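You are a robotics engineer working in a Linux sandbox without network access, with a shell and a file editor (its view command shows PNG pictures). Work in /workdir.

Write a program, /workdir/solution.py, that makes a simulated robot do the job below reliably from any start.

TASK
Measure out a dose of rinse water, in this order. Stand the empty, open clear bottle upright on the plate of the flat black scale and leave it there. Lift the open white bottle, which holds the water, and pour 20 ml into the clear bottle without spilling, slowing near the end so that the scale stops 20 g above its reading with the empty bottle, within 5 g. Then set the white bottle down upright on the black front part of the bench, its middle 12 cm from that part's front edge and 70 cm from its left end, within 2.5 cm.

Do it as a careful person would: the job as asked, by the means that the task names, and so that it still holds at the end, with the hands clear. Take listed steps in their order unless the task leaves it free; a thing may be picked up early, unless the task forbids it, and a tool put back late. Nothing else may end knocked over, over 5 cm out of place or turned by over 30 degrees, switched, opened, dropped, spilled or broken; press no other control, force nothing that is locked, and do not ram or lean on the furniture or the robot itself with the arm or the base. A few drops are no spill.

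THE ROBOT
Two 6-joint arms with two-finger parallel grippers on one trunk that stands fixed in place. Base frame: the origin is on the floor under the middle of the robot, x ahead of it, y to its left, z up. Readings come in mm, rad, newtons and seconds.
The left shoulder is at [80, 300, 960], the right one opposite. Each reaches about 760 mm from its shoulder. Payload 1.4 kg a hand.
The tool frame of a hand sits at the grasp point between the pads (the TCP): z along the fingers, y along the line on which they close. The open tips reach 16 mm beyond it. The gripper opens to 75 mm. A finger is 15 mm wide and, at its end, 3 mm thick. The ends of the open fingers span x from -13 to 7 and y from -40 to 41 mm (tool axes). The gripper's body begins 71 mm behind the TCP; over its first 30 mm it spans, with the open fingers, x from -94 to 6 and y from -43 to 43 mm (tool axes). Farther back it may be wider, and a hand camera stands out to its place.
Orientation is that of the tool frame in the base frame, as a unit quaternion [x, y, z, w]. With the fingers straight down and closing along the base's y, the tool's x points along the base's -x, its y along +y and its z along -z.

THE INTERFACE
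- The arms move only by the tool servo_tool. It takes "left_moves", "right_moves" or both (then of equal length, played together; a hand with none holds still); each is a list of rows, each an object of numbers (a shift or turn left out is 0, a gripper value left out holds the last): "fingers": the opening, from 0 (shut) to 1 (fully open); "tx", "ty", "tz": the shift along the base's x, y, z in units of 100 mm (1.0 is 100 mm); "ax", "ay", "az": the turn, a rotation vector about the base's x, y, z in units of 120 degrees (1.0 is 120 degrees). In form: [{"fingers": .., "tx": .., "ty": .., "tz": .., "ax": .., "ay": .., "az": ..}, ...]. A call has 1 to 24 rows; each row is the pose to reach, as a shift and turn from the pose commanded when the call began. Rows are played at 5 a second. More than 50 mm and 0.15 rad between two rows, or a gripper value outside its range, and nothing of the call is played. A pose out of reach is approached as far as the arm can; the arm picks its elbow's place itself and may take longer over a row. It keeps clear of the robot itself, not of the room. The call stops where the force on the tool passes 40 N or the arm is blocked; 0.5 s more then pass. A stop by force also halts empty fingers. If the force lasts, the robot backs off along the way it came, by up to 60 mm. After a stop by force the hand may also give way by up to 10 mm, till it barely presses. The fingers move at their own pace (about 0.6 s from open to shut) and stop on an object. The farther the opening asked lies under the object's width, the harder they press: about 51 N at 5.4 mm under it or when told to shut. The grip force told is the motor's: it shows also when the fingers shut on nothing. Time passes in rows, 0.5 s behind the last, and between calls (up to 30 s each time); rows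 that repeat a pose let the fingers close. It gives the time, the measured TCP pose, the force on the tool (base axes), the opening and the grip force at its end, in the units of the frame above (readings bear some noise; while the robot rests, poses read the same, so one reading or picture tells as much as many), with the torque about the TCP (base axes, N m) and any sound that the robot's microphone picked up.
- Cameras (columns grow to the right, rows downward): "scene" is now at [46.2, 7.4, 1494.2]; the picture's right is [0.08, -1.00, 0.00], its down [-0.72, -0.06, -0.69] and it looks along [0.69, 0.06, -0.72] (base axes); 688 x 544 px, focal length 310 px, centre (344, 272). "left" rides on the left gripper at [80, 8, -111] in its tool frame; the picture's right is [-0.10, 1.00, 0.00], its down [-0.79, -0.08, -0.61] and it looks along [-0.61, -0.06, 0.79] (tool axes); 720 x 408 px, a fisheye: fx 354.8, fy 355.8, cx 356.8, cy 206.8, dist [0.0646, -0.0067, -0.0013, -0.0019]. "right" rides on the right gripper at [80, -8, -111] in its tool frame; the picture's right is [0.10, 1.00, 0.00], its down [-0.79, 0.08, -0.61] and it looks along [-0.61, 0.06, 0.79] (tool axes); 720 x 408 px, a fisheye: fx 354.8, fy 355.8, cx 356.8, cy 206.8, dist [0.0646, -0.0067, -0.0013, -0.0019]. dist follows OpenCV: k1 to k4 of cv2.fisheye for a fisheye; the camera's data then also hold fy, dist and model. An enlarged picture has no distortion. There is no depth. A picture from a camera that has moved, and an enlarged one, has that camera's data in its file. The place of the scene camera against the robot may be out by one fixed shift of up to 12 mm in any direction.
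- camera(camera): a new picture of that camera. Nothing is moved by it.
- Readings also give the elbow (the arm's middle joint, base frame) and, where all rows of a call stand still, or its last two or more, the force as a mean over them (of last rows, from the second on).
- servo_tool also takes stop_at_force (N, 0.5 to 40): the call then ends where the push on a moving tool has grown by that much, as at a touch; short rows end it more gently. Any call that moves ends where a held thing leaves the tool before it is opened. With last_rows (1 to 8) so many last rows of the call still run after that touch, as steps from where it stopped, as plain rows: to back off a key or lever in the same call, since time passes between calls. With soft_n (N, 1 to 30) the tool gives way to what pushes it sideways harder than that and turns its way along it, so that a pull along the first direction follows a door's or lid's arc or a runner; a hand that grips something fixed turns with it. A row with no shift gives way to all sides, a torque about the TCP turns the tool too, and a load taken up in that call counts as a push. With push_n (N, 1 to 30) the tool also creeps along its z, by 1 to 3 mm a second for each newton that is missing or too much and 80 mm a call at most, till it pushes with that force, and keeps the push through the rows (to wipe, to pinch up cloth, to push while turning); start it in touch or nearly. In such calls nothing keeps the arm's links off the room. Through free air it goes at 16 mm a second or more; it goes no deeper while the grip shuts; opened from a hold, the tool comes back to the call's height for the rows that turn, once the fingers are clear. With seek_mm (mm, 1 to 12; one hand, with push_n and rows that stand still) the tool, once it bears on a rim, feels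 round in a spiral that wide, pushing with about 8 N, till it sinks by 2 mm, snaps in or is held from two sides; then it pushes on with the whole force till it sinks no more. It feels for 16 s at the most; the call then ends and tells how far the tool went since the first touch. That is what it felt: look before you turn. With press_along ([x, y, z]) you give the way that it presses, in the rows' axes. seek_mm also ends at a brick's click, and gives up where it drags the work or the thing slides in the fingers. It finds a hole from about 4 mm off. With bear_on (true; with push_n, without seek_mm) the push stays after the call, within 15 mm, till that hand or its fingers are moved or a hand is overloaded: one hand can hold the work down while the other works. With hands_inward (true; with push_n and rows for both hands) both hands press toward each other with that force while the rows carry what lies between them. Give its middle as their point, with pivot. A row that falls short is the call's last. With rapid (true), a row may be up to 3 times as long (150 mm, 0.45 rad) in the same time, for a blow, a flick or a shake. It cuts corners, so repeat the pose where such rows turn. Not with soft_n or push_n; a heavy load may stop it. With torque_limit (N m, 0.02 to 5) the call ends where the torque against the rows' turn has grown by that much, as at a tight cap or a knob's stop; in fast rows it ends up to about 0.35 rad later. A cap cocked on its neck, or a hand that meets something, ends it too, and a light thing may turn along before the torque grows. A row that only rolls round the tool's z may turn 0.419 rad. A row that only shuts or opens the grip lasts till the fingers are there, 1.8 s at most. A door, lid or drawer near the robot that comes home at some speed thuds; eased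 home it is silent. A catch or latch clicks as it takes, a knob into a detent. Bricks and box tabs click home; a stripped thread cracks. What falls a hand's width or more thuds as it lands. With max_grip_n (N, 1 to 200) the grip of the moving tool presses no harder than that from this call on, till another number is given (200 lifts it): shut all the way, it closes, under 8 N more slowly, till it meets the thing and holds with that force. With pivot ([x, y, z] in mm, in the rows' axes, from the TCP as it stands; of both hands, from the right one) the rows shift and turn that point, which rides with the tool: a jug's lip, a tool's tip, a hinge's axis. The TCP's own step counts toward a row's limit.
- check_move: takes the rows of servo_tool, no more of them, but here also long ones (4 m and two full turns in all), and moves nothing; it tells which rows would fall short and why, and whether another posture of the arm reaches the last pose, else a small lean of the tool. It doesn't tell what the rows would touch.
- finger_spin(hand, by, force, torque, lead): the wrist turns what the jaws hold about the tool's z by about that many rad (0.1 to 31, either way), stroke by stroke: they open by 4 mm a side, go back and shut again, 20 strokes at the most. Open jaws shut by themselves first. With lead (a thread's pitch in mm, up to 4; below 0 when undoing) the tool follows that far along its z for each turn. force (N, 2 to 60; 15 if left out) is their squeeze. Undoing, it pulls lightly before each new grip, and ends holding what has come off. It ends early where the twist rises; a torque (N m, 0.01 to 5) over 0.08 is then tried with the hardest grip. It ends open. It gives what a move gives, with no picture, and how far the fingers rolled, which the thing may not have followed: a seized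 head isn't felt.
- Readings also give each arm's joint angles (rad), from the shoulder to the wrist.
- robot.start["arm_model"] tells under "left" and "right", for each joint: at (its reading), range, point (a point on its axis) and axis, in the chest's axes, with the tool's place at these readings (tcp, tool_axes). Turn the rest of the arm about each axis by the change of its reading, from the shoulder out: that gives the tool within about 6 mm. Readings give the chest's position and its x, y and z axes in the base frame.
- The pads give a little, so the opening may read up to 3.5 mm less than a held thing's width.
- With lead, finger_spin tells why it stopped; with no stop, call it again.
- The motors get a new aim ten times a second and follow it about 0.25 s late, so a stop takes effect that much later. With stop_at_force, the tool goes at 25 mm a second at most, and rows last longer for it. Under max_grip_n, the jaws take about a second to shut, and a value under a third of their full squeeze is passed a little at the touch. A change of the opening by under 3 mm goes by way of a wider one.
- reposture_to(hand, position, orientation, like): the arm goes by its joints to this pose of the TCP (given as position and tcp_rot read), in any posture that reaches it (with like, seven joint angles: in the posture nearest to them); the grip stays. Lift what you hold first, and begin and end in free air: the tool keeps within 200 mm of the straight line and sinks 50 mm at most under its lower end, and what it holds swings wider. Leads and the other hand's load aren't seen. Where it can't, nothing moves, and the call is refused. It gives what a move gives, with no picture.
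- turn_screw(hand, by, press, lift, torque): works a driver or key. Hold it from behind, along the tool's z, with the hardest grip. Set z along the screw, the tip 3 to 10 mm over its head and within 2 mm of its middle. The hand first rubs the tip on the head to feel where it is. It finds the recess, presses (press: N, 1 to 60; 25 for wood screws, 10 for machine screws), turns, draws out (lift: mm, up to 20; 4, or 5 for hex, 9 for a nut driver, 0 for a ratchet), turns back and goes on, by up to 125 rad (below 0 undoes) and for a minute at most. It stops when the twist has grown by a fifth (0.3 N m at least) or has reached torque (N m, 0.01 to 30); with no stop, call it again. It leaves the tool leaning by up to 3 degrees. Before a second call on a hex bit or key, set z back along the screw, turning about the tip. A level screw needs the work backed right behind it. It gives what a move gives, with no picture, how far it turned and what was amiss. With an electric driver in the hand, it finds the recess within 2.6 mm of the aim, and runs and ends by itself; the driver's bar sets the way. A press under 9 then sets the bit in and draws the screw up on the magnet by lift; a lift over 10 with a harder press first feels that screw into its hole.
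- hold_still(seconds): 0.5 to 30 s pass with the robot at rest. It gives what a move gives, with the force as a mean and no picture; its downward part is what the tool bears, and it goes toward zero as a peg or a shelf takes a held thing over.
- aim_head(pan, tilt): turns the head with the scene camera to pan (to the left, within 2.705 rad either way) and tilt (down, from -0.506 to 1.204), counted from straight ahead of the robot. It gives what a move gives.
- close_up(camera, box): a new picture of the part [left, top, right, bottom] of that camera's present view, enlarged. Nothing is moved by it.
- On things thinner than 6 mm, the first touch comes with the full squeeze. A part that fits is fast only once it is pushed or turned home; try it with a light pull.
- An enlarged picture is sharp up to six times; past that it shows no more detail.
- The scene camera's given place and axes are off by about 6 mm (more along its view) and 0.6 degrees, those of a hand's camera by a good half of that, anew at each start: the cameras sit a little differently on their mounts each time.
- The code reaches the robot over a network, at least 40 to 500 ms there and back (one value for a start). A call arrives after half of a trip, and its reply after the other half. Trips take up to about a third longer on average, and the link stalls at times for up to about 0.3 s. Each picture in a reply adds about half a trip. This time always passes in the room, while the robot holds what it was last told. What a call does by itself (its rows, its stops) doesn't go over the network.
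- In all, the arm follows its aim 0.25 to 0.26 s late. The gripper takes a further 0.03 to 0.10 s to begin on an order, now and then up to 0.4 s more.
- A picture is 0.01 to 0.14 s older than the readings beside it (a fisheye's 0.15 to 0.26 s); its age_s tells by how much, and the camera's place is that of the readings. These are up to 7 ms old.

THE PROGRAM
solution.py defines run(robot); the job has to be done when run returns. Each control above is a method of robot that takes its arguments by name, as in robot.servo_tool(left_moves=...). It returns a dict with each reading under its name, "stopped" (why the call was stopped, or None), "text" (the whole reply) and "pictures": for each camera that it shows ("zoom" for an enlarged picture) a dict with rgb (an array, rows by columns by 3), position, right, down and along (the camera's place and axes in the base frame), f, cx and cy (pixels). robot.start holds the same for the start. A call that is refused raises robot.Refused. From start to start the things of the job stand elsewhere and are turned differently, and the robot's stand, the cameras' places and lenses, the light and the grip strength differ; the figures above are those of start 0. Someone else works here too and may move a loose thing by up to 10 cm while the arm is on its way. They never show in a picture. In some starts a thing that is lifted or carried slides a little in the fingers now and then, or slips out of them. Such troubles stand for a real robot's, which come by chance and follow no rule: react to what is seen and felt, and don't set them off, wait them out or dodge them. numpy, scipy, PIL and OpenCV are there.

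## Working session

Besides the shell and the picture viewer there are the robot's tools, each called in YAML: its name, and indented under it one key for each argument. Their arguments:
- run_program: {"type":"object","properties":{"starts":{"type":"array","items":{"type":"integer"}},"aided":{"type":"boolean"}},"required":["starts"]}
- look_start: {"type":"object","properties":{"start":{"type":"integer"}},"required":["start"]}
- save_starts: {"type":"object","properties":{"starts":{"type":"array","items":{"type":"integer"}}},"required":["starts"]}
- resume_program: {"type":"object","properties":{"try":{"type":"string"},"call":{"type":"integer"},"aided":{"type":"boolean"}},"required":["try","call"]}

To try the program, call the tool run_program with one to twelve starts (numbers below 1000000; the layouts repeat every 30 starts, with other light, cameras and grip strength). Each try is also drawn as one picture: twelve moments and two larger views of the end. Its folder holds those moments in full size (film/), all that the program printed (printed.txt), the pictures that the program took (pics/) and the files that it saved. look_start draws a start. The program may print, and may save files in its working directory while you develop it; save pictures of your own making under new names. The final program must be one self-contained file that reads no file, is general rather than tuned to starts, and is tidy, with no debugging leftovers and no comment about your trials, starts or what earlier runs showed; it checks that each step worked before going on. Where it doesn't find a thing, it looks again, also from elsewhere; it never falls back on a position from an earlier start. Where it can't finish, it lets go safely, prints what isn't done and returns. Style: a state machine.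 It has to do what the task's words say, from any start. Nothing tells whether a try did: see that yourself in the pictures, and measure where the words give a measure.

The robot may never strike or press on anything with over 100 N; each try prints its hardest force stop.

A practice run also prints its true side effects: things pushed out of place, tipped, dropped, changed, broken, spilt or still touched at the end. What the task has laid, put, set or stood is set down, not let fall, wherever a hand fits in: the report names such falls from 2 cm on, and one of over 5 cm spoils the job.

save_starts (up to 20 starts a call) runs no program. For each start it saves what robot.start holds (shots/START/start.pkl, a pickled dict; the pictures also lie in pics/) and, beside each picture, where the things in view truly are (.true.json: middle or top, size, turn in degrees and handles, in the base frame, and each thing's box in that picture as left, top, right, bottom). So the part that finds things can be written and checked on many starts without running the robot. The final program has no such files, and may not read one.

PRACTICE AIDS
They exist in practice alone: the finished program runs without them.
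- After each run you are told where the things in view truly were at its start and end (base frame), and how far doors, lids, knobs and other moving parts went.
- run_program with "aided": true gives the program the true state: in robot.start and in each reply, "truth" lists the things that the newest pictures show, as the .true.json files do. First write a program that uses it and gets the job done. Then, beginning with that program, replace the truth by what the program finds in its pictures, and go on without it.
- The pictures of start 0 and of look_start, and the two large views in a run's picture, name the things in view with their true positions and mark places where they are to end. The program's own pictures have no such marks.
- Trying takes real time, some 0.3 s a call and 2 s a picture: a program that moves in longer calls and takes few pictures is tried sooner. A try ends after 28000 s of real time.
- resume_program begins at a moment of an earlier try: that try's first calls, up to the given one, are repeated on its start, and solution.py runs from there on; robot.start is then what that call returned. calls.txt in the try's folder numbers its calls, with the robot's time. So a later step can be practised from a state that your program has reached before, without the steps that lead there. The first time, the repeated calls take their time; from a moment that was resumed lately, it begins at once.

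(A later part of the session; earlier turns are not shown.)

run_program:
  starts: [160,161,162,163,164,165,166,167,168,169,170,171]

```text
start 160: the program ran to its end; ended at 260 s after 189 calls; force stops 0; side effects: none; picture: runs/031_start160/film.png
truly, at the start (base frame, mm): clear spray bottle middle [513.0, 254.0, 850.0], turned -158.0 degrees; parcel scale pan top [518.0, 96.0, 778.0], turned -90.0 degrees; alcohol refill bottle middle [542.0, -83.0, 835.0], turned -28.0 degrees; repair bench top [790.0, -40.0, 760.0], turned -90.0 degrees; red refill cap middle [550.0, -250.0, 768.0], turned -90.0 degrees; parcel scale middle [500.0, 96.0, 769.0], turned -90.0 degrees; parcel scale tare button middle [414.0, 41.0, 779.0], slid to -0.0 (shut 0.0, open 2.0); red socket switch middle [700.0, 303.0, 798.0], turned to -12.0 degrees (shut -12.0, open 12.0); spray button middle [626.0, 528.0, 776.0], slid to -0.0 (shut 0.0, open 5.0); steel screw tray middle [675.0, 146.0, 766.0], turned -86.0 degrees; white phone frame middle [727.0, -319.0, 764.0], turned -63.0 degrees; white spray head middle [727.0, 559.0, 776.0], turned -73.0 degrees; main circuit board middle [741.0, -468.0, 761.0], turned -91.0 degrees; large phone battery middle [782.0, -129.0, 783.0], turned -93.0 degrees; toothbrush middle [780.0, -500.0, 768.0], turned 86.0 degrees; white tablet middle [789.0, -124.0, 773.0], turned -95.0 degrees
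truly, at the end (base frame, mm): clear spray bottle middle [501.0, 78.0, 868.0], turned 174.0 degrees; parcel scale pan top [518.0, 96.0, 778.0], turned -90.0 degrees; alcohol refill bottle middle [463.0, -139.0, 835.0], turned -31.0 degrees; repair bench top [790.0, -40.0, 760.0], turned -90.0 degrees
truly, parts that move: parcel scale tare button slides from 0 (shut) to 2 (open) mm: -0 at the start, -0 to -0 on the way, -0 at the end; red socket switch turns from -12 (shut) to 12 (open) degrees: -12 at the start, -12 to -12 on the way, -12 at the end; spray button slides from 0 (shut) to 5 (open) mm: -0 at the start, -0 to -0 on the way, -0 at the end
Poured 19 g; the white bottle stands 2 mm from its goal.

start 161: the program ran to its end; ended at 221 s after 179 calls; force stops 0; side effects: none; picture: runs/031_start161/film.png
truly, at the start (base frame, mm): clear spray bottle middle [555.0, 230.0, 850.0], turned -77.0 degrees; parcel scale pan top [564.0, 20.0, 778.0], turned -90.0 degrees; alcohol refill bottle middle [573.0, -137.0, 835.0], turned 54.0 degrees; repair bench top [790.0, -90.0, 760.0], turned -90.0 degrees; red refill cap middle [550.0, -300.0, 768.0], turned -90.0 degrees; parcel scale tare button middle [460.0, -35.0, 779.0], slid to -0.0 (shut 0.0, open 2.0); spray button middle [626.0, 478.0, 776.0], slid to -0.0 (shut 0.0, open 5.0); red socket switch middle [700.0, 253.0, 798.0], turned to -12.0 degrees (shut -12.0, open 12.0); parcel scale middle [546.0, 20.0, 769.0], turned -90.0 degrees; white spray head middle [727.0, 509.0, 776.0], turned -73.0 degrees; white phone frame middle [727.0, -369.0, 764.0], turned -63.0 degrees; steel screw tray middle [721.0, 70.0, 766.0], turned -86.0 degrees; large phone battery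 middle [782.0, -179.0, 783.0], turned -93.0 degrees; white tablet middle [789.0, -174.0, 773.0], turned -95.0 degrees; opened smartphone middle [793.0, -181.0, 782.0], turned -93.0 degrees; black tablet middle [802.0, -184.0, 764.0], turned -93.0 degrees
truly, at the end (base frame, mm): clear spray bottle middle [557.0, 17.0, 868.0], turned -104.0 degrees; parcel scale pan top [564.0, 20.0, 778.0], turned -90.0 degrees; alcohol refill bottle middle [466.0, -189.0, 835.0], turned 52.0 degrees; repair bench top [790.0, -90.0, 760.0], turned -90.0 degrees
truly, parts that move: parcel scale tare button slides from 0 (shut) to 2 (open) mm: -0 at the start, -0 to -0 on the way, -0 at the end; spray button slides from 0 (shut) to 5 (open) mm: -0 at the start, -0 to -0 on the way, -0 at the end; red socket switch turns from -12 (shut) to 12 (open) degrees: -12 at the start, -12 to -12 on the way, -12 at the end
Poured 18 g; the white bottle stands 5 mm from its goal.

start 162: the program ran to its end; ended at 291 s after 191 calls; force stops 0; side effects: none; picture: runs/031_start162/film.png
truly, at the start (base frame, mm): clear spray bottle middle [534.0, 249.0, 850.0], turned -47.0 degrees; parcel scale pan top [568.0, 100.0, 778.0], turned -90.0 degrees; alcohol refill bottle middle [578.0, -101.0, 835.0], turned 153.0 degrees; repair bench top [840.0, -40.0, 760.0], turned -90.0 degrees; red refill cap middle [600.0, -250.0, 768.0], turned -90.0 degrees; parcel scale middle [550.0, 100.0, 769.0], turned -90.0 degrees; parcel scale tare button middle [464.0, 45.0, 779.0], slid to -0.0 (shut 0.0, open 2.0); red socket switch middle [750.0, 303.0, 798.0], turned to -12.0 degrees (shut -12.0, open 12.0); spray button middle [676.0, 528.0, 776.0], slid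 to -0.0 (shut 0.0, open 5.0); steel screw tray middle [725.0, 150.0, 766.0], turned -86.0 degrees; white phone frame middle [777.0, -319.0, 764.0], turned -63.0 degrees; white spray head middle [777.0, 559.0, 776.0], turned -73.0 degrees
truly, at the end (base frame, mm): clear spray bottle middle [543.0, 75.0, 868.0], turned -77.0 degrees; parcel scale pan top [568.0, 100.0, 778.0], turned -90.0 degrees; alcohol refill bottle middle [512.0, -135.0, 835.0], turned 150.0 degrees; repair bench top [840.0, -40.0, 760.0], turned -90.0 degrees
truly, parts that move: parcel scale tare button slides from 0 (shut) to 2 (open) mm: -0 at the start, -0 to -0 on the way, -0 at the end; red socket switch turns from -12 (shut) to 12 (open) degrees: -12 at the start, -12 to -12 on the way, -12 at the end; spray button slides from 0 (shut) to 5 (open) mm: -0 at the start, -0 to -0 on the way, -0 at the end
Poured 20 g; the white bottle stands 3 mm from its goal.

start 163: the program ran to its end; ended at 266 s after 208 calls; force stops 0; side effects: none; picture: runs/031_start163/film.png
truly, at the start (base frame, mm): clear spray bottle middle [585.0, 264.0, 850.0], turned -34.0 degrees; parcel scale pan top [568.0, 49.0, 778.0], turned -90.0 degrees; alcohol refill bottle middle [609.0, -144.0, 835.0], turned -10.0 degrees; repair bench top [840.0, -90.0, 760.0], turned -90.0 degrees; red refill cap middle [600.0, -300.0, 768.0], turned -90.0 degrees; parcel scale middle [550.0, 49.0, 769.0], turned -90.0 degrees; parcel scale tare button middle [464.0, -6.0, 779.0], slid to -0.0 (shut 0.0, open 2.0); red socket switch middle [750.0, 253.0, 798.0], turned to -12.0 degrees (shut -12.0, open 12.0); white spray head middle [777.0, 509.0, 776.0], turned -73.0 degrees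; steel screw tray middle [725.0, 99.0, 766.0], turned -86.0 degrees; white phone frame middle [777.0, -369.0, 764.0], turned -63.0 degrees
truly, at the end (base frame, mm): clear spray bottle middle [553.0, 37.0, 868.0], turned -65.0 degrees; parcel scale pan top [568.0, 49.0, 778.0], turned -90.0 degrees; alcohol refill bottle middle [516.0, -192.0, 835.0], turned -13.0 degrees; repair bench top [840.0, -90.0, 760.0], turned -90.0 degrees
truly, parts that move: parcel scale tare button slides from 0 (shut) to 2 (open) mm: -0 at the start, -0 to -0 on the way, -0 at the end; red socket switch turns from -12 (shut) to 12 (open) degrees: -12 at the start, -12 to -12 on the way, -12 at the end; spray button slides from 0 (shut) to 5 (open) mm: -0 at the start, -0 to -0 on the way, -0 at the end
Poured 19 g; the white bottle stands 6 mm from its goal.

start 164: the program ran to its end; ended at 321 s after 234 calls; force stops 0; side effects: none; picture: runs/031_start164/film.png
truly, at the start (base frame, mm): clear spray bottle middle [586.0, 173.0, 850.0], turned 109.0 degrees; parcel scale pan top [644.0, 20.0, 778.0], turned -90.0 degrees; alcohol refill bottle middle [645.0, -157.0, 835.0], turned 143.0 degrees; repair bench top [890.0, -90.0, 760.0], turned -90.0 degrees; red refill cap middle [650.0, -300.0, 768.0], turned -90.0 degrees; parcel scale tare button middle [540.0, -35.0, 779.0], slid to -0.0 (shut 0.0, open 2.0); parcel scale middle [626.0, 20.0, 769.0], turned -90.0 degrees; spray button middle [726.0, 478.0, 776.0], slid to -0.0 (shut 0.0, open 5.0); red socket switch middle [800.0, 253.0, 798.0], turned to -12.0 degrees (shut -12.0, open 12.0); white spray head middle [827.0, 509.0, 776.0], turned -73.0 degrees
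truly, at the end (base frame, mm): clear spray bottle middle [613.0, 6.0, 868.0], turned 92.0 degrees; parcel scale pan top [644.0, 20.0, 778.0], turned -90.0 degrees; alcohol refill bottle middle [562.0, -187.0, 835.0], turned 140.0 degrees; repair bench top [890.0, -90.0, 760.0], turned -90.0 degrees
truly, parts that move: parcel scale tare button slides from 0 (shut) to 2 (open) mm: -0 at the start, -0 to -0 on the way, -0 at the end; spray button slides from 0 (shut) to 5 (open) mm: -0 at the start, -0 to -0 on the way, -0 at the end; red socket switch turns from -12 (shut) to 12 (open) degrees: -12 at the start, -12 to -12 on the way, -12 at the end
FETCH_WHITE: the right arm was stopped: stopped in row 6 (right hand): the held thing left the tool; the commanded pose is now the measured one
Poured 18 g; the white bottle stands 2 mm from its goal.

start 165: the program ran to its end; ended at 287 s after 184 calls; force stops 0; side effects: none; picture: runs/031_start165/film.png
truly, at the start (base frame, mm): clear spray bottle middle [592.0, 173.0, 850.0], turned -135.0 degrees; parcel scale pan top [608.0, 20.0, 778.0], turned -90.0 degrees; alcohol refill bottle middle [650.0, -178.0, 835.0], turned 32.0 degrees; repair bench top [840.0, -90.0, 760.0], turned -90.0 degrees; red refill cap middle [600.0, -300.0, 768.0], turned -90.0 degrees; parcel scale tare button middle [504.0, -35.0, 779.0], slid to -0.0 (shut 0.0, open 2.0); spray button middle [676.0, 478.0, 776.0], slid to -0.0 (shut 0.0, open 5.0); parcel scale middle [590.0, 20.0, 769.0], turned -90.0 degrees; red socket switch middle [750.0, 253.0, 798.0], turned to -12.0 degrees (shut -12.0, open 12.0); white spray head middle [777.0, 509.0, 776.0], turned -73.0 degrees; white phone frame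 middle [777.0, -369.0, 764.0], turned -63.0 degrees; steel screw tray middle [765.0, 70.0, 766.0], turned -86.0 degrees
truly, at the end (base frame, mm): clear spray bottle middle [584.0, 4.0, 868.0], turned -156.0 degrees; parcel scale pan top [608.0, 20.0, 778.0], turned -90.0 degrees; alcohol refill bottle middle [511.0, -189.0, 835.0], turned 37.0 degrees; repair bench top [840.0, -90.0, 760.0], turned -90.0 degrees
truly, parts that move: parcel scale tare button slides from 0 (shut) to 2 (open) mm: -0 at the start, -0 to -0 on the way, -0 at the end; spray button slides from 0 (shut) to 5 (open) mm: -0 at the start, -0 to -0 on the way, -0 at the end; red socket switch turns from -12 (shut) to 12 (open) degrees: -12 at the start, -12 to -12 on the way, -12 at the end
Poured 18 g; the white bottle stands 4 mm from its goal.

start 166: the program ran to its end; ended at 349 s after 235 calls; force stops 0; side effects: none; picture: runs/031_start166/film.png
truly, at the start (base frame, mm): clear spray bottle middle [534.0, 244.0, 850.0], turned 91.0 degrees; parcel scale pan top [552.0, 20.0, 778.0], turned -90.0 degrees; alcohol refill bottle middle [567.0, -148.0, 835.0], turned -155.0 degrees; repair bench top [790.0, -90.0, 760.0], turned -90.0 degrees; red refill cap middle [550.0, -300.0, 768.0], turned -90.0 degrees; parcel scale tare button middle [448.0, -35.0, 779.0], slid to -0.0 (shut 0.0, open 2.0); spray button middle [626.0, 478.0, 776.0], slid to -0.0 (shut 0.0, open 5.0); red socket switch middle [700.0, 253.0, 798.0], turned to -12.0 degrees (shut -12.0, open 12.0); parcel scale middle [534.0, 20.0, 769.0], turned -90.0 degrees; white spray head middle [727.0, 509.0, 776.0], turned -73.0 degrees; white phone frame middle [727.0, -369.0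, 764.0], turned -63.0 degrees; steel screw tray middle [709.0, 70.0, 766.0], turned -86.0 degrees; large phone battery middle [782.0, -179.0, 783.0], turned -93.0 degrees; white tablet middle [789.0, -174.0, 773.0], turned -95.0 degrees; opened smartphone middle [793.0, -181.0, 782.0], turned -93.0 degrees; black tablet middle [802.0, -184.0, 764.0], turned -93.0 degrees
truly, at the end (base frame, mm): clear spray bottle middle [557.0, 15.0, 868.0], turned 64.0 degrees; parcel scale pan top [552.0, 20.0, 778.0], turned -90.0 degrees; alcohol refill bottle middle [463.0, -189.0, 835.0], turned -167.0 degrees; repair bench top [790.0, -90.0, 760.0], turned -90.0 degrees
truly, parts that move: parcel scale tare button slides from 0 (shut) to 2 (open) mm: -0 at the start, -0 to -0 on the way, -0 at the end; spray button slides from 0 (shut) to 5 (open) mm: -0 at the start, -0 to -0 on the way, -0 at the end; red socket switch turns from -12 (shut) to 12 (open) degrees: -12 at the start, -12 to -12 on the way, -12 at the end
the pour was cut short
the pour was cut short
Poured 17 g; the white bottle stands 4 mm from its goal.

start 167: the program ran to its end; ended at 238 s after 187 calls; force stops 0; side effects: none; picture: runs/031_start167/film.png
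truly, at the start (base frame, mm): clear spray bottle middle [632.0, 242.0, 850.0], turned -146.0 degrees; parcel scale pan top [629.0, 20.0, 778.0], turned -90.0 degrees; alcohol refill bottle middle [655.0, -161.0, 835.0], turned 109.0 degrees; repair bench top [840.0, -90.0, 760.0], turned -90.0 degrees; red refill cap middle [600.0, -300.0, 768.0], turned -90.0 degrees; parcel scale tare button middle [525.0, -35.0, 779.0], slid to -0.0 (shut 0.0, open 2.0); spray button middle [676.0, 478.0, 776.0], slid to -0.0 (shut 0.0, open 5.0); red socket switch middle [750.0, 253.0, 798.0], turned to -12.0 degrees (shut -12.0, open 12.0); parcel scale middle [611.0, 20.0, 769.0], turned -90.0 degrees; white spray head middle [777.0, 509.0, 776.0], turned -73.0 degrees; white phone frame middle [777.0, -369.0, 764.0], turned -63.0 degrees
truly, at the end (base frame, mm): clear spray bottle middle [600.0, 5.0, 868.0], turned -170.0 degrees; parcel scale pan top [629.0, 20.0, 778.0], turned -90.0 degrees; alcohol refill bottle middle [511.0, -187.0, 835.0], turned 114.0 degrees; repair bench top [840.0, -90.0, 760.0], turned -90.0 degrees
truly, parts that move: parcel scale tare button slides from 0 (shut) to 2 (open) mm: -0 at the start, -0 to -0 on the way, -0 at the end; spray button slides from 0 (shut) to 5 (open) mm: -0 at the start, -0 to -0 on the way, -0 at the end; red socket switch turns from -12 (shut) to 12 (open) degrees: -12 at the start, -12 to -12 on the way, -12 at the end
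Poured 18 g; the white bottle stands 1 mm from its goal.

start 168: the program ran to its end; ended at 229 s after 194 calls; force stops 0; side effects: none; picture: runs/031_start168/film.png
truly, at the start (base frame, mm): clear spray bottle middle [589.0, 243.0, 850.0], turned 175.0 degrees; parcel scale pan top [620.0, 70.0, 778.0], turned -90.0 degrees; alcohol refill bottle middle [647.0, -147.0, 835.0], turned 38.0 degrees; repair bench top [840.0, -40.0, 760.0], turned -90.0 degrees; red refill cap middle [600.0, -250.0, 768.0], turned -90.0 degrees; parcel scale tare button middle [516.0, 15.0, 779.0], slid to -0.0 (shut 0.0, open 2.0); parcel scale middle [602.0, 70.0, 769.0], turned -90.0 degrees; red socket switch middle [750.0, 303.0, 798.0], turned to -12.0 degrees (shut -12.0, open 12.0); spray button middle [676.0, 528.0, 776.0], slid to -0.0 (shut 0.0, open 5.0); white phone frame middle [777.0, -319.0, 764.0], turned -63.0 degrees; white spray head middle [777.0, 559.0, 776.0], turned -73.0 degrees; steel screw tray middle [777.0, 120.0, 766.0], turned -86.0 degrees; main circuit board middle [791.0, -468.0, 761.0], turned -91.0 degrees
truly, at the end (base frame, mm): clear spray bottle middle [594.0, 46.0, 868.0], turned 146.0 degrees; parcel scale pan top [620.0, 70.0, 778.0], turned -90.0 degrees; alcohol refill bottle middle [512.0, -138.0, 835.0], turned 44.0 degrees; repair bench top [840.0, -40.0, 760.0], turned -90.0 degrees
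truly, parts that move: parcel scale tare button slides from 0 (shut) to 2 (open) mm: -0 at the start, -0 to -0 on the way, -0 at the end; red socket switch turns from -12 (shut) to 12 (open) degrees: -12 at the start, -12 to -12 on the way, -12 at the end; spray button slides from 0 (shut) to 5 (open) mm: -0 at the start, -0 to -0 on the way, -0 at the end
Poured 20 g; the white bottle stands 3 mm from its goal.

start 169: the program ran to its end; ended at 292 s after 230 calls; force stops 0; side effects: none; picture: runs/031_start169/film.png
truly, at the start (base frame, mm): clear spray bottle middle [585.0, 202.0, 850.0], turned -121.0 degrees; parcel scale pan top [618.0, 54.0, 778.0], turned -90.0 degrees; alcohol refill bottle middle [624.0, -107.0, 835.0], turned -53.0 degrees; repair bench top [890.0, -90.0, 760.0], turned -90.0 degrees; red refill cap middle [650.0, -300.0, 768.0], turned -90.0 degrees; parcel scale middle [600.0, 54.0, 769.0], turned -90.0 degrees; parcel scale tare button middle [514.0, -1.0, 779.0], slid to -0.0 (shut 0.0, open 2.0); spray button middle [726.0, 478.0, 776.0], slid to -0.0 (shut 0.0, open 5.0); red socket switch middle [800.0, 253.0, 798.0], turned to -12.0 degrees (shut -12.0, open 12.0); white spray head middle [827.0, 509.0, 776.0], turned -73.0 degrees; steel screw tray middle [775.0, 104.0, 766.0], turned -86.0 degrees
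truly, at the end (base frame, mm): clear spray bottle middle [592.0, 34.0, 868.0], turned -141.0 degrees; parcel scale pan top [618.0, 54.0, 778.0], turned -90.0 degrees; alcohol refill bottle middle [561.0, -184.0, 835.0], turned -66.0 degrees; repair bench top [890.0, -90.0, 760.0], turned -90.0 degrees
truly, parts that move: parcel scale tare button slides from 0 (shut) to 2 (open) mm: -0 at the start, -0 to -0 on the way, -0 at the end; spray button slides from 0 (shut) to 5 (open) mm: -0 at the start, -0 to -0 on the way, -0 at the end; red socket switch turns from -12 (shut) to 12 (open) degrees: -12 at the start, -12 to -12 on the way, -12 at the end
BRING: the white bottle is not in the fingers
Poured 18 g; the white bottle stands 1 mm from its goal.

start 170: the program ran to its end; ended at 253 s after 174 calls; force stops 0; side effects: none; picture: runs/031_start170/film.png
truly, at the start (base frame, mm): clear spray bottle middle [551.0, 225.0, 850.0], turned -156.0 degrees; parcel scale pan top [554.0, 20.0, 778.0], turned -90.0 degrees; alcohol refill bottle middle [605.0, -183.0, 835.0], turned 143.0 degrees; repair bench top [840.0, -90.0, 760.0], turned -90.0 degrees; red refill cap middle [600.0, -300.0, 768.0], turned -90.0 degrees; parcel scale tare button middle [450.0, -35.0, 779.0], slid to -0.0 (shut 0.0, open 2.0); parcel scale middle [536.0, 20.0, 769.0], turned -90.0 degrees; spray button middle [676.0, 478.0, 776.0], slid to -0.0 (shut 0.0, open 5.0); red socket switch middle [750.0, 253.0, 798.0], turned to -12.0 degrees (shut -12.0, open 12.0); white spray head middle [777.0, 509.0, 776.0], turned -73.0 degrees; white phone frame middle [777.0, -369.0, 764.0], turned -63.0 degrees; steel screw tray middle [711.0, 70.0,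 766.0], turned -86.0 degrees
truly, at the end (base frame, mm): clear spray bottle middle [558.0, 14.0, 868.0], turned 175.0 degrees; parcel scale pan top [554.0, 20.0, 778.0], turned -90.0 degrees; alcohol refill bottle middle [517.0, -189.0, 835.0], turned 144.0 degrees; repair bench top [840.0, -90.0, 760.0], turned -90.0 degrees
truly, parts that move: parcel scale tare button slides from 0 (shut) to 2 (open) mm: -0 at the start, -0 to -0 on the way, -0 at the end; spray button slides from 0 (shut) to 5 (open) mm: -0 at the start, -0 to -0 on the way, -0 at the end; red socket switch turns from -12 (shut) to 12 (open) degrees: -12 at the start, -12 to -12 on the way, -12 at the end
Poured 19 g; the white bottle stands 8 mm from its goal.

start 171: the program ran to its end; ended at 280 s after 199 calls; force stops 0; side effects: none; picture: runs/031_start171/film.png
truly, at the start (base frame, mm): clear spray bottle middle [616.0, 258.0, 850.0], turned -107.0 degrees; parcel scale pan top [617.0, 20.0, 778.0], turned -90.0 degrees; alcohol refill bottle middle [659.0, -188.0, 835.0], turned -38.0 degrees; repair bench top [840.0, -90.0, 760.0], turned -90.0 degrees; red refill cap middle [600.0, -300.0, 768.0], turned -90.0 degrees; parcel scale tare button middle [513.0, -35.0, 779.0], slid to -0.0 (shut 0.0, open 2.0); spray button middle [676.0, 478.0, 776.0], slid to -0.0 (shut 0.0, open 5.0); parcel scale middle [599.0, 20.0, 769.0], turned -90.0 degrees; red socket switch middle [750.0, 253.0, 798.0], turned to -12.0 degrees (shut -12.0, open 12.0); white spray head middle [777.0, 509.0, 776.0], turned -73.0 degrees; white phone frame middle [777.0, -369.0, 764.0], turned -63.0 degrees
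truly, at the end (base frame, mm): clear spray bottle middle [609.0, -18.0, 868.0], turned -140.0 degrees; parcel scale pan top [617.0, 20.0, 778.0], turned -90.0 degrees; alcohol refill bottle middle [513.0, -192.0, 835.0], turned -36.0 degrees; repair bench top [840.0, -90.0, 760.0], turned -90.0 degrees
truly, parts that move: parcel scale tare button slides from 0 (shut) to 2 (open) mm: -0 at the start, -0 to -0 on the way, -0 at the end; spray button slides from 0 (shut) to 5 (open) mm: -0 at the start, -0 to -0 on the way, -0 at the end; red socket switch turns from -12 (shut) to 12 (open) degrees: -12 at the start, -12 to -12 on the way, -12 at the end
Poured 18 g; the white bottle stands 5 mm from its goal.
```

```bash
cd /workdir && cp solution.py dev/solution_031.py && rm -rf dev/src_031 && cp -r src dev/src_031 && python dev/q54.py $(cd runs; ls -d 031_*) && cp v/a.png v/p031.png && python dev/q40.py $(cd runs; ls -d 031_*) && cp v/a.png v/d031.png
```

```text
031_start160 38 57
031_start161 38 56
031_start162 38 58
031_start163 38 57
031_start164 38 56
031_start165 38 56
031_start166 38 55
031_start167 38 56
031_start168 38 58
031_start169 38 56
031_start170 38 57
031_start171 38 56
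```

View /workdir/v/p031.png

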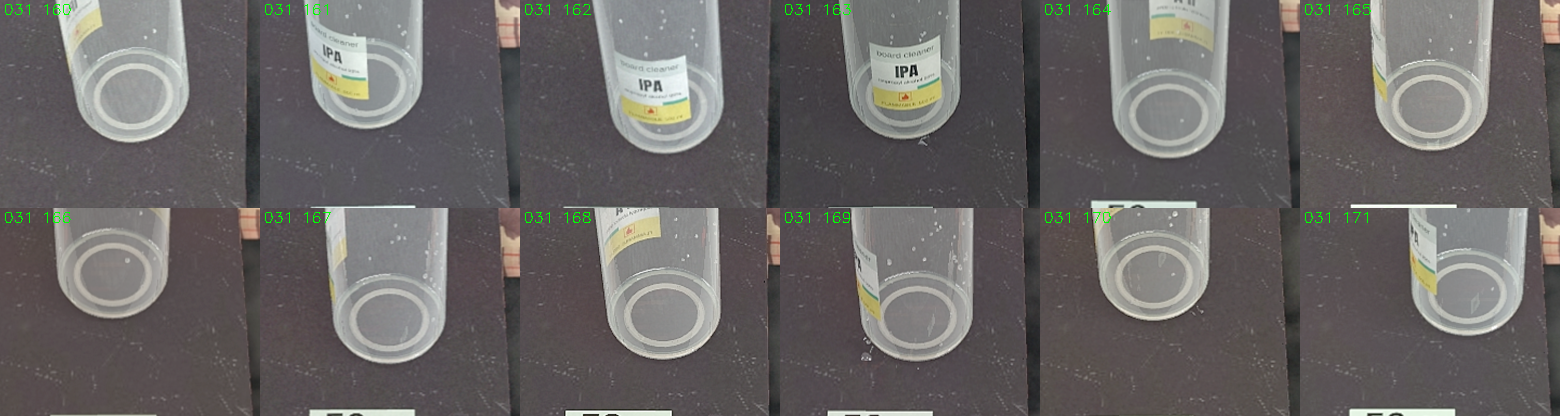

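View /workdir/v/d031.png

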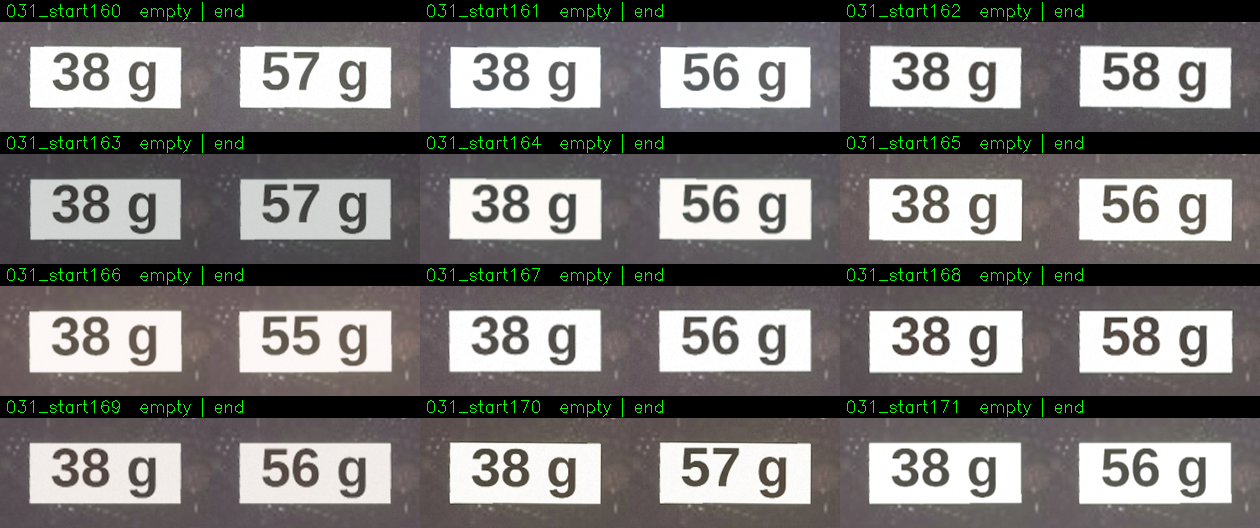

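```bash
cd /workdir && cat runs/031_start166/printed.txt; sed -n 60,200p runs/031_start166/calls.txt | cut -c1-170
```

```text
the pour was cut short
the pour was cut short
Poured 17 g; the white bottle stands 4 mm from its goal.
60 96.7 s servo_tool
61 97.0 s camera
62 99.2 s servo_tool
63 99.5 s camera
64 101.6 s servo_tool
65 103.6 s servo_tool
66 105.2 s servo_tool
67 107.3 s servo_tool
68 107.7 s close_up
69 109.5 s servo_tool
70 109.8 s camera
71 112.6 s servo_tool
72 117.5 s servo_tool
73 117.8 s close_up
74 120.8 s servo_tool
75 121.1 s camera
76 122.0 s close_up
77 125.5 s servo_tool
78 125.8 s camera
79 126.9 s close_up
80 132.0 s servo_tool
81 133.2 s servo_tool
82 133.5 s close_up
83 137.0 s servo_tool
84 137.3 s camera
85 138.3 s close_up
86 141.4 s servo_tool
87 141.7 s camera
88 142.6 s close_up
89 146.9 s servo_tool
90 147.2 s close_up
91 150.0 s servo_tool
92 151.3 s hold_still
93 151.6 s close_up
94 153.1 s hold_still
95 153.4 s close_up
96 154.9 s hold_still
97 155.2 s close_up
98 156.6 s servo_tool
99 157.8 s servo_tool
100 158.1 s close_up
101 161.2 s servo_tool
102 161.6 s camera
103 162.5 s close_up
104 165.7 s servo_tool
105 166.0 s camera
106 166.9 s close_up
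107 169.5 s servo_tool
108 170.7 s servo_tool
109 171.1 s close_up
110 174.1 s servo_tool
111 174.4 s camera
112 175.4 s close_up
113 178.5 s servo_tool
114 179.0 s camera
115 180.1 s close_up
116 184.7 s servo_tool
117 184.9 s close_up
118 188.6 s servo_tool
119 188.9 s close_up
120 191.7 s servo_tool
121 193.1 s hold_still
122 193.4 s close_up
123 194.8 s hold_still
124 195.1 s close_up
125 196.6 s hold_still
126 196.9 s close_up
127 198.4 s servo_tool
128 199.7 s servo_tool
129 200.0 s close_up
130 203.1 s servo_tool
131 203.4 s camera
132 204.5 s close_up
133 207.7 s servo_tool
134 208.0 s camera
135 208.9 s close_up
136 211.7 s servo_tool
137 212.9 s servo_tool
138 213.2 s close_up
139 216.4 s servo_tool
140 216.7 s camera
141 217.7 s close_up
142 220.8 s servo_tool
143 221.1 s camera
144 222.2 s close_up
145 226.6 s servo_tool
146 226.9 s close_up
147 230.8 s servo_tool
148 231.1 s close_up
149 233.0 s close_up
150 234.4 s servo_tool
151 234.7 s close_up
152 236.8 s close_up
153 238.2 s servo_tool
154 238.5 s close_up
155 240.4 s close_up
156 242.0 s servo_tool
157 242.3 s close_up
158 244.2 s close_up
159 245.6 s servo_tool
160 245.9 s close_up
161 247.9 s close_up
162 249.5 s servo_tool
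163 249.8 s close_up
164 251.7 s close_up
165 253.1 s servo_tool
166 253.4 s close_up
167 255.3 s close_up
168 256.7 s servo_tool
169 257.0 s close_up
170 258.9 s close_up
171 260.3 s servo_tool
172 260.6 s close_up
173 262.5 s close_up
174 263.9 s servo_tool
175 264.2 s close_up
176 266.1 s close_up
177 267.8 s servo_tool
178 268.1 s close_up
179 270.0 s close_up
180 271.5 s hold_still
181 271.8 s close_up
182 273.2 s servo_tool
183 273.5 s close_up
184 275.5 s close_up
185 276.9 s hold_still
186 277.3 s close_up
187 278.7 s servo_tool
188 279.0 s close_up
189 280.9 s close_up
190 282.3 s hold_still
191 282.7 s close_up
192 284.1 s servo_tool
193 284.4 s close_up
194 286.3 s close_up
195 287.8 s hold_still
196 288.1 s close_up
197 289.5 s servo_tool
198 290.8 s hold_still
199 291.2 s close_up
200 292.7 s hold_still
```

```bash
cd /workdir && cat src/d_things.py
```

```text
# ---------------------------------------------------------------- the things of the job

class Scale:
    """The scale, known by its display."""

    def __init__(self, link):
        self.link = link
        self.centre, self.yaw = None, 0.0

    def find(self, picture):
        if all(self.read_near(centre) is None for centre, _ in find_displays(picture, (550, 0), (280, 420), 1.0)):
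            raise Setback("the scale is not to be seen")

    def spot(self):
        """The place for the clear bottle: the plate's middle, or a little nearer where that is far for the right arm."""
        middle = self.centre + PLATE_BEHIND_DISPLAY * heading(self.yaw)
        reach = (middle - self.link.arms["right"].base) * [1, 1, 0]
        return middle - np.clip(np.linalg.norm(reach) - 595, 0, 35) * unit(reach)

    def read_near(self, place):
        """The grams on a display near a place, which is then taken for the scale's, or None."""
        picture = self.link.close_up("scene", place, 70)
        for centre, yaw in find_displays(picture, place, (55, 70), 0.5):
            grams = read_display(picture, centre, yaw)
            if grams is not None:
                self.centre, self.yaw = centre, yaw
                return grams
        return None

    def read(self):
        for _ in range(3):
            grams = self.read_near(self.centre)
            if grams is not None:
                return grams
        raise Setback("the scale's display cannot be read")

    def read_at_rest(self):
        """The mean of three readings in a row that agree."""
        readings = []
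        for _ in range(10):
            self.link.wait(0.5)
            readings = [*readings[-2:], self.read()]
            if len(readings) == 3 and np.ptp(readings) <= 2:
                return float(np.mean(readings))
        raise Setback("the scale does not come to rest")


class Bottle:
    """A bottle together with the arm that handles it."""

    LOOKS = ((160, 55, 10), (110, 25, 5), (62, 0, 0))  # mm short of the grip, mm higher, degrees steeper
    CARRY_SPEED = 45.0  # mm a second

    def __init__(self, link, name, shape, side, grip_height, pitch, short, squeeze, weight):
        self.link, self.name, self.shape, self.arm = link, name, shape, link.arms[side]
        self.grip_height, self.pitch, self.short = grip_height, pitch, short
        self.squeeze, self.weight = squeeze, weight
        self.foot = None  # where it stands, or stood last, by the head's camera
        self.offset = np.zeros(3)  # from there to where it stands by its arm's readings
        self.held = False
        self.foot_in_hand = self.axes_at_grip = self.pitch_at_grip = None
        self.slid = 0.0  # degrees that it has turned in the fingers

    def look_for(self, middle, spread, other=None):
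        """Its foot as the head's camera sees it, up to about twice the spread from a place, or None."""
        box = np.array([(x, y, z) for x in (-2, 2) for y in (-2, 2) for z in (0, 1)])
        picture = self.link.close_up("scene", middle + box * (spread, spread, self.shape.height), 45)
        if other is not None:
            other.hide_in(picture, 4)
        freedoms = [*across_floor(picture, middle, spread, 1.2 * spread), slide(15 * unit(middle - picture.origin))]
        foot, _, quality = self.shape.fit(picture, middle, UP, freedoms, 4, 1)
        needed = self.shape.sure * np.interp(spread, (25, 85), (0.8, 1))  # a narrow search meets fewer chance matches
        return picture.on_level(picture.project(foot), middle[2]) if quality > needed else None

    def scout(self, middle, spread, other=None):
        """Search with the hand's camera from above, and let the head's look closely where that has found it."""
        azimuth = bearing(middle - self.arm.base)
        reach = max(np.linalg.norm((middle - self.arm.base)[:2]) - 220, 270)
        self.arm.travel((self.arm.base + reach * heading(azimuth)) * [1, 1, 0] + 1020 * UP, hand_axes(azimuth, 72))
        picture = self.link.look(self.arm.side)
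        hide_gripper(picture, *self.arm.pose())
        if other is not None:
            other.hide_in(picture, 25)
        freedoms = [*across_floor(picture, middle, spread, spread), slide(8 * UP), *leaning(picture, 2, picture.origin)]
        foot, _, quality = self.shape.fit(picture, middle, UP, freedoms, 5, 1.5)
        self.arm.park()
        if quality < self.shape.sure:
            return None
        return self.look_for(picture.on_level(picture.project(foot), middle[2]), 25, other)

    def hide_in(self, picture, margin):
        picture.hide(self.foot + np.outer((10, self.shape.height - 30), UP), self.shape.radius + margin)

    def confirm(self):
        """Check with the head's camera that it still stands where it stood."""
        foot = self.look_for(self.foot, 12)
        if foot is None:
            raise Setback(f"the {self.name} is no longer where it was")
        self.foot = foot

    def sight(self, spread):
        """Find it with the hand's camera. As it stands upright, it also tells how the hand truly leans."""
        picture = self.link.look(self.arm.side)
        place, axes = self.arm.pose()
        hide_gripper(picture, place, axes)
        expected = self.foot + self.offset
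        freedoms = [*across_floor(picture, expected, spread, spread), slide(min(spread / 2, 8) * UP),
                    *leaning(picture, min(spread / 5, 4), place - 80 * axes[:, 2])]
        foot, up, quality = self.shape.fit(picture, expected, UP, freedoms, 3, 0.5, self.shape.reversed_worth)
        if quality < 0.6:
            raise Setback(f"the {self.arm.side} hand does not see the {self.name} where it should be")
        upright = turn(np.cross(up, UP))
        self.arm.correct(upright)
        self.offset = place + upright @ (foot - place) - self.foot

    def grip_pose(self, short, higher=0, steeper=0):
        """A pose on the way to the grip, pitched more where the wrist cannot bend far enough."""
        foot = self.foot + self.offset
        azimuth = bearing(foot - self.arm.base)
        place = foot + (self.grip_height + higher) * UP - short * heading(azimuth)
        for more in range(0, 22, 2):
            axes = hand_axes(azimuth, self.pitch + steeper + more)
            if self.arm.reaches(place, axes):
                return place, axes
        raise Setback(f"the {self.name} is out of reach")

    def advance(self, short):
        """Go on toward the grip without working the wrist, whose play would throw the fingers sideways."""
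        place, axes = self.arm.pose()
        foot = self.foot + self.offset
        azimuth = bearing(foot - self.arm.base)
        axes = turn(UP * np.radians(azimuth - bearing(place - self.arm.base))) @ axes
        self.arm.move(foot + self.grip_height * UP - short * heading(azimuth), axes, speed=50)

    def off_centre(self):
        """Look again, and tell how far it stands aside of the fingers' way."""
        before = self.offset
        self.sight(8)
        if np.linalg.norm(self.offset - before) > 15:
            raise Setback(f"the {self.name} has moved")
        place = self.arm.pose()[0]
        return abs((self.foot + self.offset - place) @ heading(bearing(place - self.arm.base) + 90))

    def approach(self):
        """Bring the open fingers round it, looking again and again on the way."""
        arm = self.arm
        arm.travel(*self.grip_pose(*self.LOOKS[0]))
        place, axes = arm.pose()
        arm.slip -= axes.T @ find_fingers(self.link.look(arm.side), place, axes)
        self.confirm()
        self.sight(20)
        for look in self.LOOKS[1:]:
            arm.move(*self.grip_pose(*look), speed=80)
            self.off_centre()
        for _ in range(4):
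            self.advance(28)
            if self.off_centre() < 2:
                break
        self.advance(self.short)

    def pick_up(self):
        self.approach()
        self.held = True
        self.arm.grip(0.0, max_grip_n=self.squeeze)
        place, axes = self.arm.pose()
        foot = self.foot + self.offset
        foot -= axes[:, 1] * (axes[:, 1] @ (foot + self.grip_height * UP - place))
        self.foot_in_hand, self.axes_at_grip = axes.T @ (foot - place), axes
        self.pitch_at_grip, self.slid = -np.degrees(np.arcsin(axes[2, 2])), 0.0
        self.arm.weight_at = self.in_hand(60)
        self.check_hold()
        self.arm.follow([(place + height * UP, axes) for height in range(4)], weight=self.weight)
        self.arm.move(place + 50 * UP, axes, speed=self.CARRY_SPEED)
        self.check_hold()

    def in_hand(self, height):
        """A point on its axis, in tool axes."""
        return self.foot_in_hand + height * self.axes_at_grip.T @ UP

    def turn_in_hand(self, angle):
        """Take note that it has turned by an angle about the line on which the fingers close."""
        rotation = turn([0, angle, 0])
        self.foot_in_hand, self.axes_at_grip = rotation @ self.foot_in_hand, self.axes_at_grip @ rotation.T
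        self.slid += abs(np.degrees(angle))

    def in_fingers(self):
        return -7 < self.arm.reading("gripper_width") - 2 * self.shape.radius < 2

    def check_hold(self):
        if not self.in_fingers():
            raise Setback(f"the {self.name} is not in the fingers")

    def upright(self, azimuth):
        """The tool axes that hold it upright with the fingers pointing along an azimuth."""
        return turn(UP * np.radians(azimuth - bearing(self.axes_at_grip[:, 2]))) @ self.axes_at_grip

    def landing_pose(self, spot, azimuth):
        axes = self.upright(azimuth)
        return spot + self.offset - axes @ self.foot_in_hand, axes

    def carry_over(self, spot, azimuth):
        """Carry it over a spot, high enough to clear it even after sliding in the fingers."""
        place, axes = self.landing_pose(spot, azimuth)
        self.arm.settle(place + 36 * UP, axes, within=4, speed=self.CARRY_SPEED)
        self.check_hold()

    def set_down(self, spot, azimuth):
        """Set it down from over a spot, let go and draw the fingers back."""
        self.arm.touch_down(*self.landing_pose(spot, azimuth))
        place, axes = self.arm.pose()
        self.foot, self.offset = spot, place + axes @ self.foot_in_hand - spot
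        self.let_go()
        self.arm.move(place - 50 * heading(azimuth) + 25 * UP, turn(0.1 * heading(azimuth + 90)) @ axes, speed=50)

    def let_go(self):
        self.arm.grip(1.0)
        self.held, self.arm.weight = False, 0.0

    def put_back(self):
        """Stand it where it was picked up, or just open the fingers if it is no longer in them."""
        if self.in_fingers():
            azimuth = bearing(self.axes_at_grip[:, 2])
            self.carry_over(self.foot, azimuth)
            self.set_down(self.foot, azimuth)
        else:
            self.let_go()


class Spout:
    """The white bottle's lip, led over the clear bottle's mouth while the left hand's camera watches both.

    The large joints move only in jerks, so they stop while the lip is still high, and the wrist alone does the rest."""

    AXIS = 38  # the azimuth that the bottle is tilted about
    TOWARD, ASIDE = heading(AXIS + 90), heading(AXIS)
    LIP_RADIUS = 11.0
    VIEWS = (-35, -57)  # the azimuths that the left hand looks along
    POISED, POURING = 68.0, 80.0  # the tilts at which the wrist takes over, and round which the water runs
    # The lip's way: for each tilt, how many mm it is past the mouth's middle, aside of it and over it.
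    # A trickle falls a little behind the lip while a stream shoots well ahead, so the way ends low and short.
    WAY = np.array([(0, -120, -40, 30), (30, -70, -25, 35), (55, -32, 0, 24), (POISED, -5, 0, 20),
                    (72, -4, 0, 13), (74, -4, 0, 9), (76, -4, 0, 6)])

    def __init__(self, link, clear, white):
        self.link, self.clear, self.white = link, clear, white
        self.view = self.VIEWS[0]
        self.target = None  # the clear bottle's mouth by the right arm's readings
        self.tilt, self.raised = 0.0, 0.0

    def watch(self, view):
        """Bring the left hand's camera level with the clear bottle's mouth and find the bottle from there."""
        clear, self.view = self.clear, view
        mouth = clear.foot + clear.offset + clear.shape.height * UP
        pose = mouth - 145 * heading(view) - 15 * UP, hand_axes(view, 41)
        if np.linalg.norm(clear.arm.pose()[0] - pose[0]) > 200:
            clear.arm.travel(*pose)
        else:
            clear.arm.move(*pose)
        clear.sight(14)

    def lip_goal(self, tilt):
        past, aside, over = (np.interp(tilt, self.WAY[:, 0], column) for column in self.WAY.T[1:])
        return self.target + past * self.TOWARD + aside * self.ASIDE + (over + self.raised) * UP

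    def pose(self, tilt, farther=0.0):
        """The right hand's pose for a tilt.

        The hand also goes round the bottle, as far as its reach allows, to keep its lower finger off the clear one."""
        white, lean = self.white, turn(-np.radians(tilt) * self.ASIDE)
        reach = (self.target - white.arm.base)[:2]
        last = self.AXIS + white.pitch_at_grip + np.interp(np.linalg.norm(reach), (630, 670), (9, 4)) + farther
        axes = lean @ white.upright(np.interp(tilt, (0, 30, 55, 67), (bearing(reach) - 6, self.AXIS + 3, last - 8, last)))
        mouth = self.lip_goal(tilt) - self.LIP_RADIUS * lean @ self.TOWARD
        return mouth - axes @ white.in_hand(white.shape.height), axes

    def mouth(self, q):
        """The white mouth's middle and axis at the right arm's joint angles q."""
        place, axes, _ = self.white.arm.forward(q)
        return place + axes @ self.white.in_hand(self.white.shape.height), axes @ self.white.axes_at_grip.T @ UP

    def lip(self, q):
        """The white mouth's lowest point."""
        middle, up = self.mouth(q)
        return middle + self.LIP_RADIUS * unit(up[2] * up - UP)

    def tilt_at(self, q):
        return float(np.degrees(np.arccos(np.clip(self.mouth(q)[1][2], -1, 1))))

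    def by_wrist(self, q, tilt, slack=0.0):
        """The joint angles for a tilt that differ from q only in the wrist.

        Its roll sets the tilt. Its pitch and its yaw turn only if the lip is off its way by more than the slack."""
        lip = self.lip(q)
        place, _, jacobian = self.white.arm.forward(q)
        shifts = jacobian[:3] + np.cross(jacobian[3:].T, lip - place).T
        effects = np.array([UP @ shifts, self.TOWARD @ shifts, -np.degrees(self.ASIDE @ jacobian[3:])])[:, 3:]
        miss = self.lip_goal(tilt) - lip
        wanted = np.array([UP @ miss, self.TOWARD @ miss, tilt - self.tilt_at(q)])
        left_by_roll = wanted - effects[:, 2] * wanted[2] / effects[2, 2]
        worked = np.append(np.abs(left_by_roll[:2]) >= slack, True)
        turns = np.zeros(6)
        turns[3:][worked] = np.linalg.solve(effects[np.ix_(worked, worked)], wanted[worked])
        return q + turns

    def astray(self):
        """How far aside of the mouth's middle the lip will be when it pours, which the wrist cannot put right."""
        q = self.by_wrist(self.white.arm.joints(), max(self.tilt, self.POURING))
        return abs((self.lip(q) - self.target) @ self.ASIDE)

    def bring(self):
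        """Bring the white mouth, half tilted, into the left camera's view, and find where it truly is."""
        self.target = self.clear.foot + self.white.offset + self.clear.shape.height * UP
        self.white.arm.move(*self.pose(0), speed=self.white.CARRY_SPEED)
        self.white.check_hold()
        self.tilt_to(55)
        self.target = self.target - self.measure(10)

    def lead(self, poses, tilt):
        """Take the bottle through poses that end at a tilt."""
        self.tilt = tilt
        try:
            self.white.arm.follow(poses)
        except Setback:
            self.tilt = self.tilt_at(self.white.arm.joints())
            raise
        self.white.check_hold()

    def tilt_to(self, tilt):
        """Lead the lip along its way with the whole arm."""
        rows = int(abs(tilt - self.tilt) / 3) + 2
        self.lead([self.pose(t) for t in np.linspace(self.tilt, tilt, rows + 1)[1:]], tilt)

    def turn_joints(self, goal, tilt, degrees_a_row):
        arm = self.white.arm
        rows = int(abs(tilt - self.tilt) / degrees_a_row) + 2
        self.lead([arm.forward(q)[:2] for q in np.linspace(arm.joints(), goal, rows + 1)[1:]], tilt)

    def poise(self):
        """Bring the large joints to where the pour needs them, with the wrist turned back so that the lip is high."""
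        arm = self.white.arm
        for _ in range(6):
            near = np.linalg.norm(self.lip(arm.joints()) - self.lip_goal(self.POISED)) < 13
            if self.tilt == self.POISED and near and self.astray() < 1.2:
                break
            pouring, miss = arm.inverse(*self.pose(self.POURING, self.white.slid), arm.READY)
            if miss > 1:
                raise Setback("the clear bottle's mouth is out of the right arm's reach")
            self.turn_joints(self.by_wrist(pouring, self.POISED), self.POISED, 1.2)
        arm.relax()

    def creep_to(self, tilt, degrees_a_row=0.5):
        """Tilt with the wrist alone."""
        self.turn_joints(self.by_wrist(self.white.arm.joints(), tilt, 1.3), tilt, degrees_a_row)

    def creep_by(self, degrees):
        self.creep_to(self.tilt_at(self.white.arm.joints()) + degrees)

    def cut(self):
        """Stop the flow, with the lip still over the mouth for the last drops."""
        self.creep_to(max(self.tilt - 5, self.POISED), 6)

    def lift(self):
        """Bring the lip up to where the whole arm may move."""
        if self.tilt > self.POISED:
            self.creep_to(self.POISED, 2)

    def draw_back(self):
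        """Right the bottle. The joints' play lets the lip slip forward then, so it is also drawn away."""
        self.lift()
        self.target = self.target - 5 * self.TOWARD + 3 * UP
        self.tilt_to(0)

    def glance(self, spread):
        """What one picture tells of the white mouth's true place: the directions it can judge, and the error in them."""
        clear = self.clear
        foot = clear.foot + clear.offset
        mouth = foot + clear.shape.height * UP
        middle, up = self.mouth(self.white.arm.joints())
        expected = mouth + middle - self.target
        picture = self.link.close_up("left", [mouth - 20 * UP, expected], 22 + 1.5 * spread)
        ray = unit(expected - picture.origin)
        side = unit(np.cross(UP, ray))
        found, _, quality = clear.shape.fit(picture, foot, UP, [slide(1.5 * side), slide(1.5 * UP)], 1.0, 0.3)
        if quality < 0.25:
            raise Setback("the clear bottle's mouth is not where it was")
        freedoms = [*(slide(spread * a) for a in np.eye(3)),
                    *(swing(picture, a, 3, expected) for a in (side, unit(np.cross(side, up))))]
        ring, _, quality = WHITE_MOUTH.fit(picture, expected, up, freedoms, 1.5, 0.3)
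        if quality < WHITE_MOUTH.sure:
            raise Setback("the white bottle's mouth is not to be seen")
        judged = np.eye(3) - np.outer(ray, ray)
        return judged, judged @ (ring - expected - (found - foot))

    def measure(self, spread):
        """The error in the white mouth's place, from both views in turn until a view shows the same as before."""
        glances = [self.glance(spread)]
        for _ in range(6):
            self.watch(sum(self.VIEWS) - self.view)
            glances = [*glances[-2:], self.glance(spread)]
            judged, errors = zip(*glances)
            if len(errors) == 3 and np.linalg.norm(errors[2] - errors[0]) < 1.5:
                return np.linalg.solve(sum(judged) + 0.002 * np.eye(3), sum(errors))
        raise Setback("the white bottle's mouth does not keep still")

    def correct(self, error):
        """Aim anew. Where the mouth has swung back toward the hand, the bottle has turned in the fingers."""
        axes = self.white.arm.pose()[1]
        swung = np.cross(axes[:, 1], axes @ self.white.in_hand(self.white.shape.height))
        if error @ unit(swung) < -2:
            angle = error @ swung / (swung @ swung)
            self.white.turn_in_hand(angle)
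            error = error - angle * swung
        self.target = self.target - error
        if self.white.slid > 12:
            raise Setback("the white bottle has turned too far in the fingers")

    def track(self):
        """Follow a slow drift of the lip from one view. False where it has jumped or strayed aside."""
        error = self.glance(5)[1]
        if np.linalg.norm(error) > 2.0:
            return False
        self.target = self.target - error
        return self.astray() < 4.5
```

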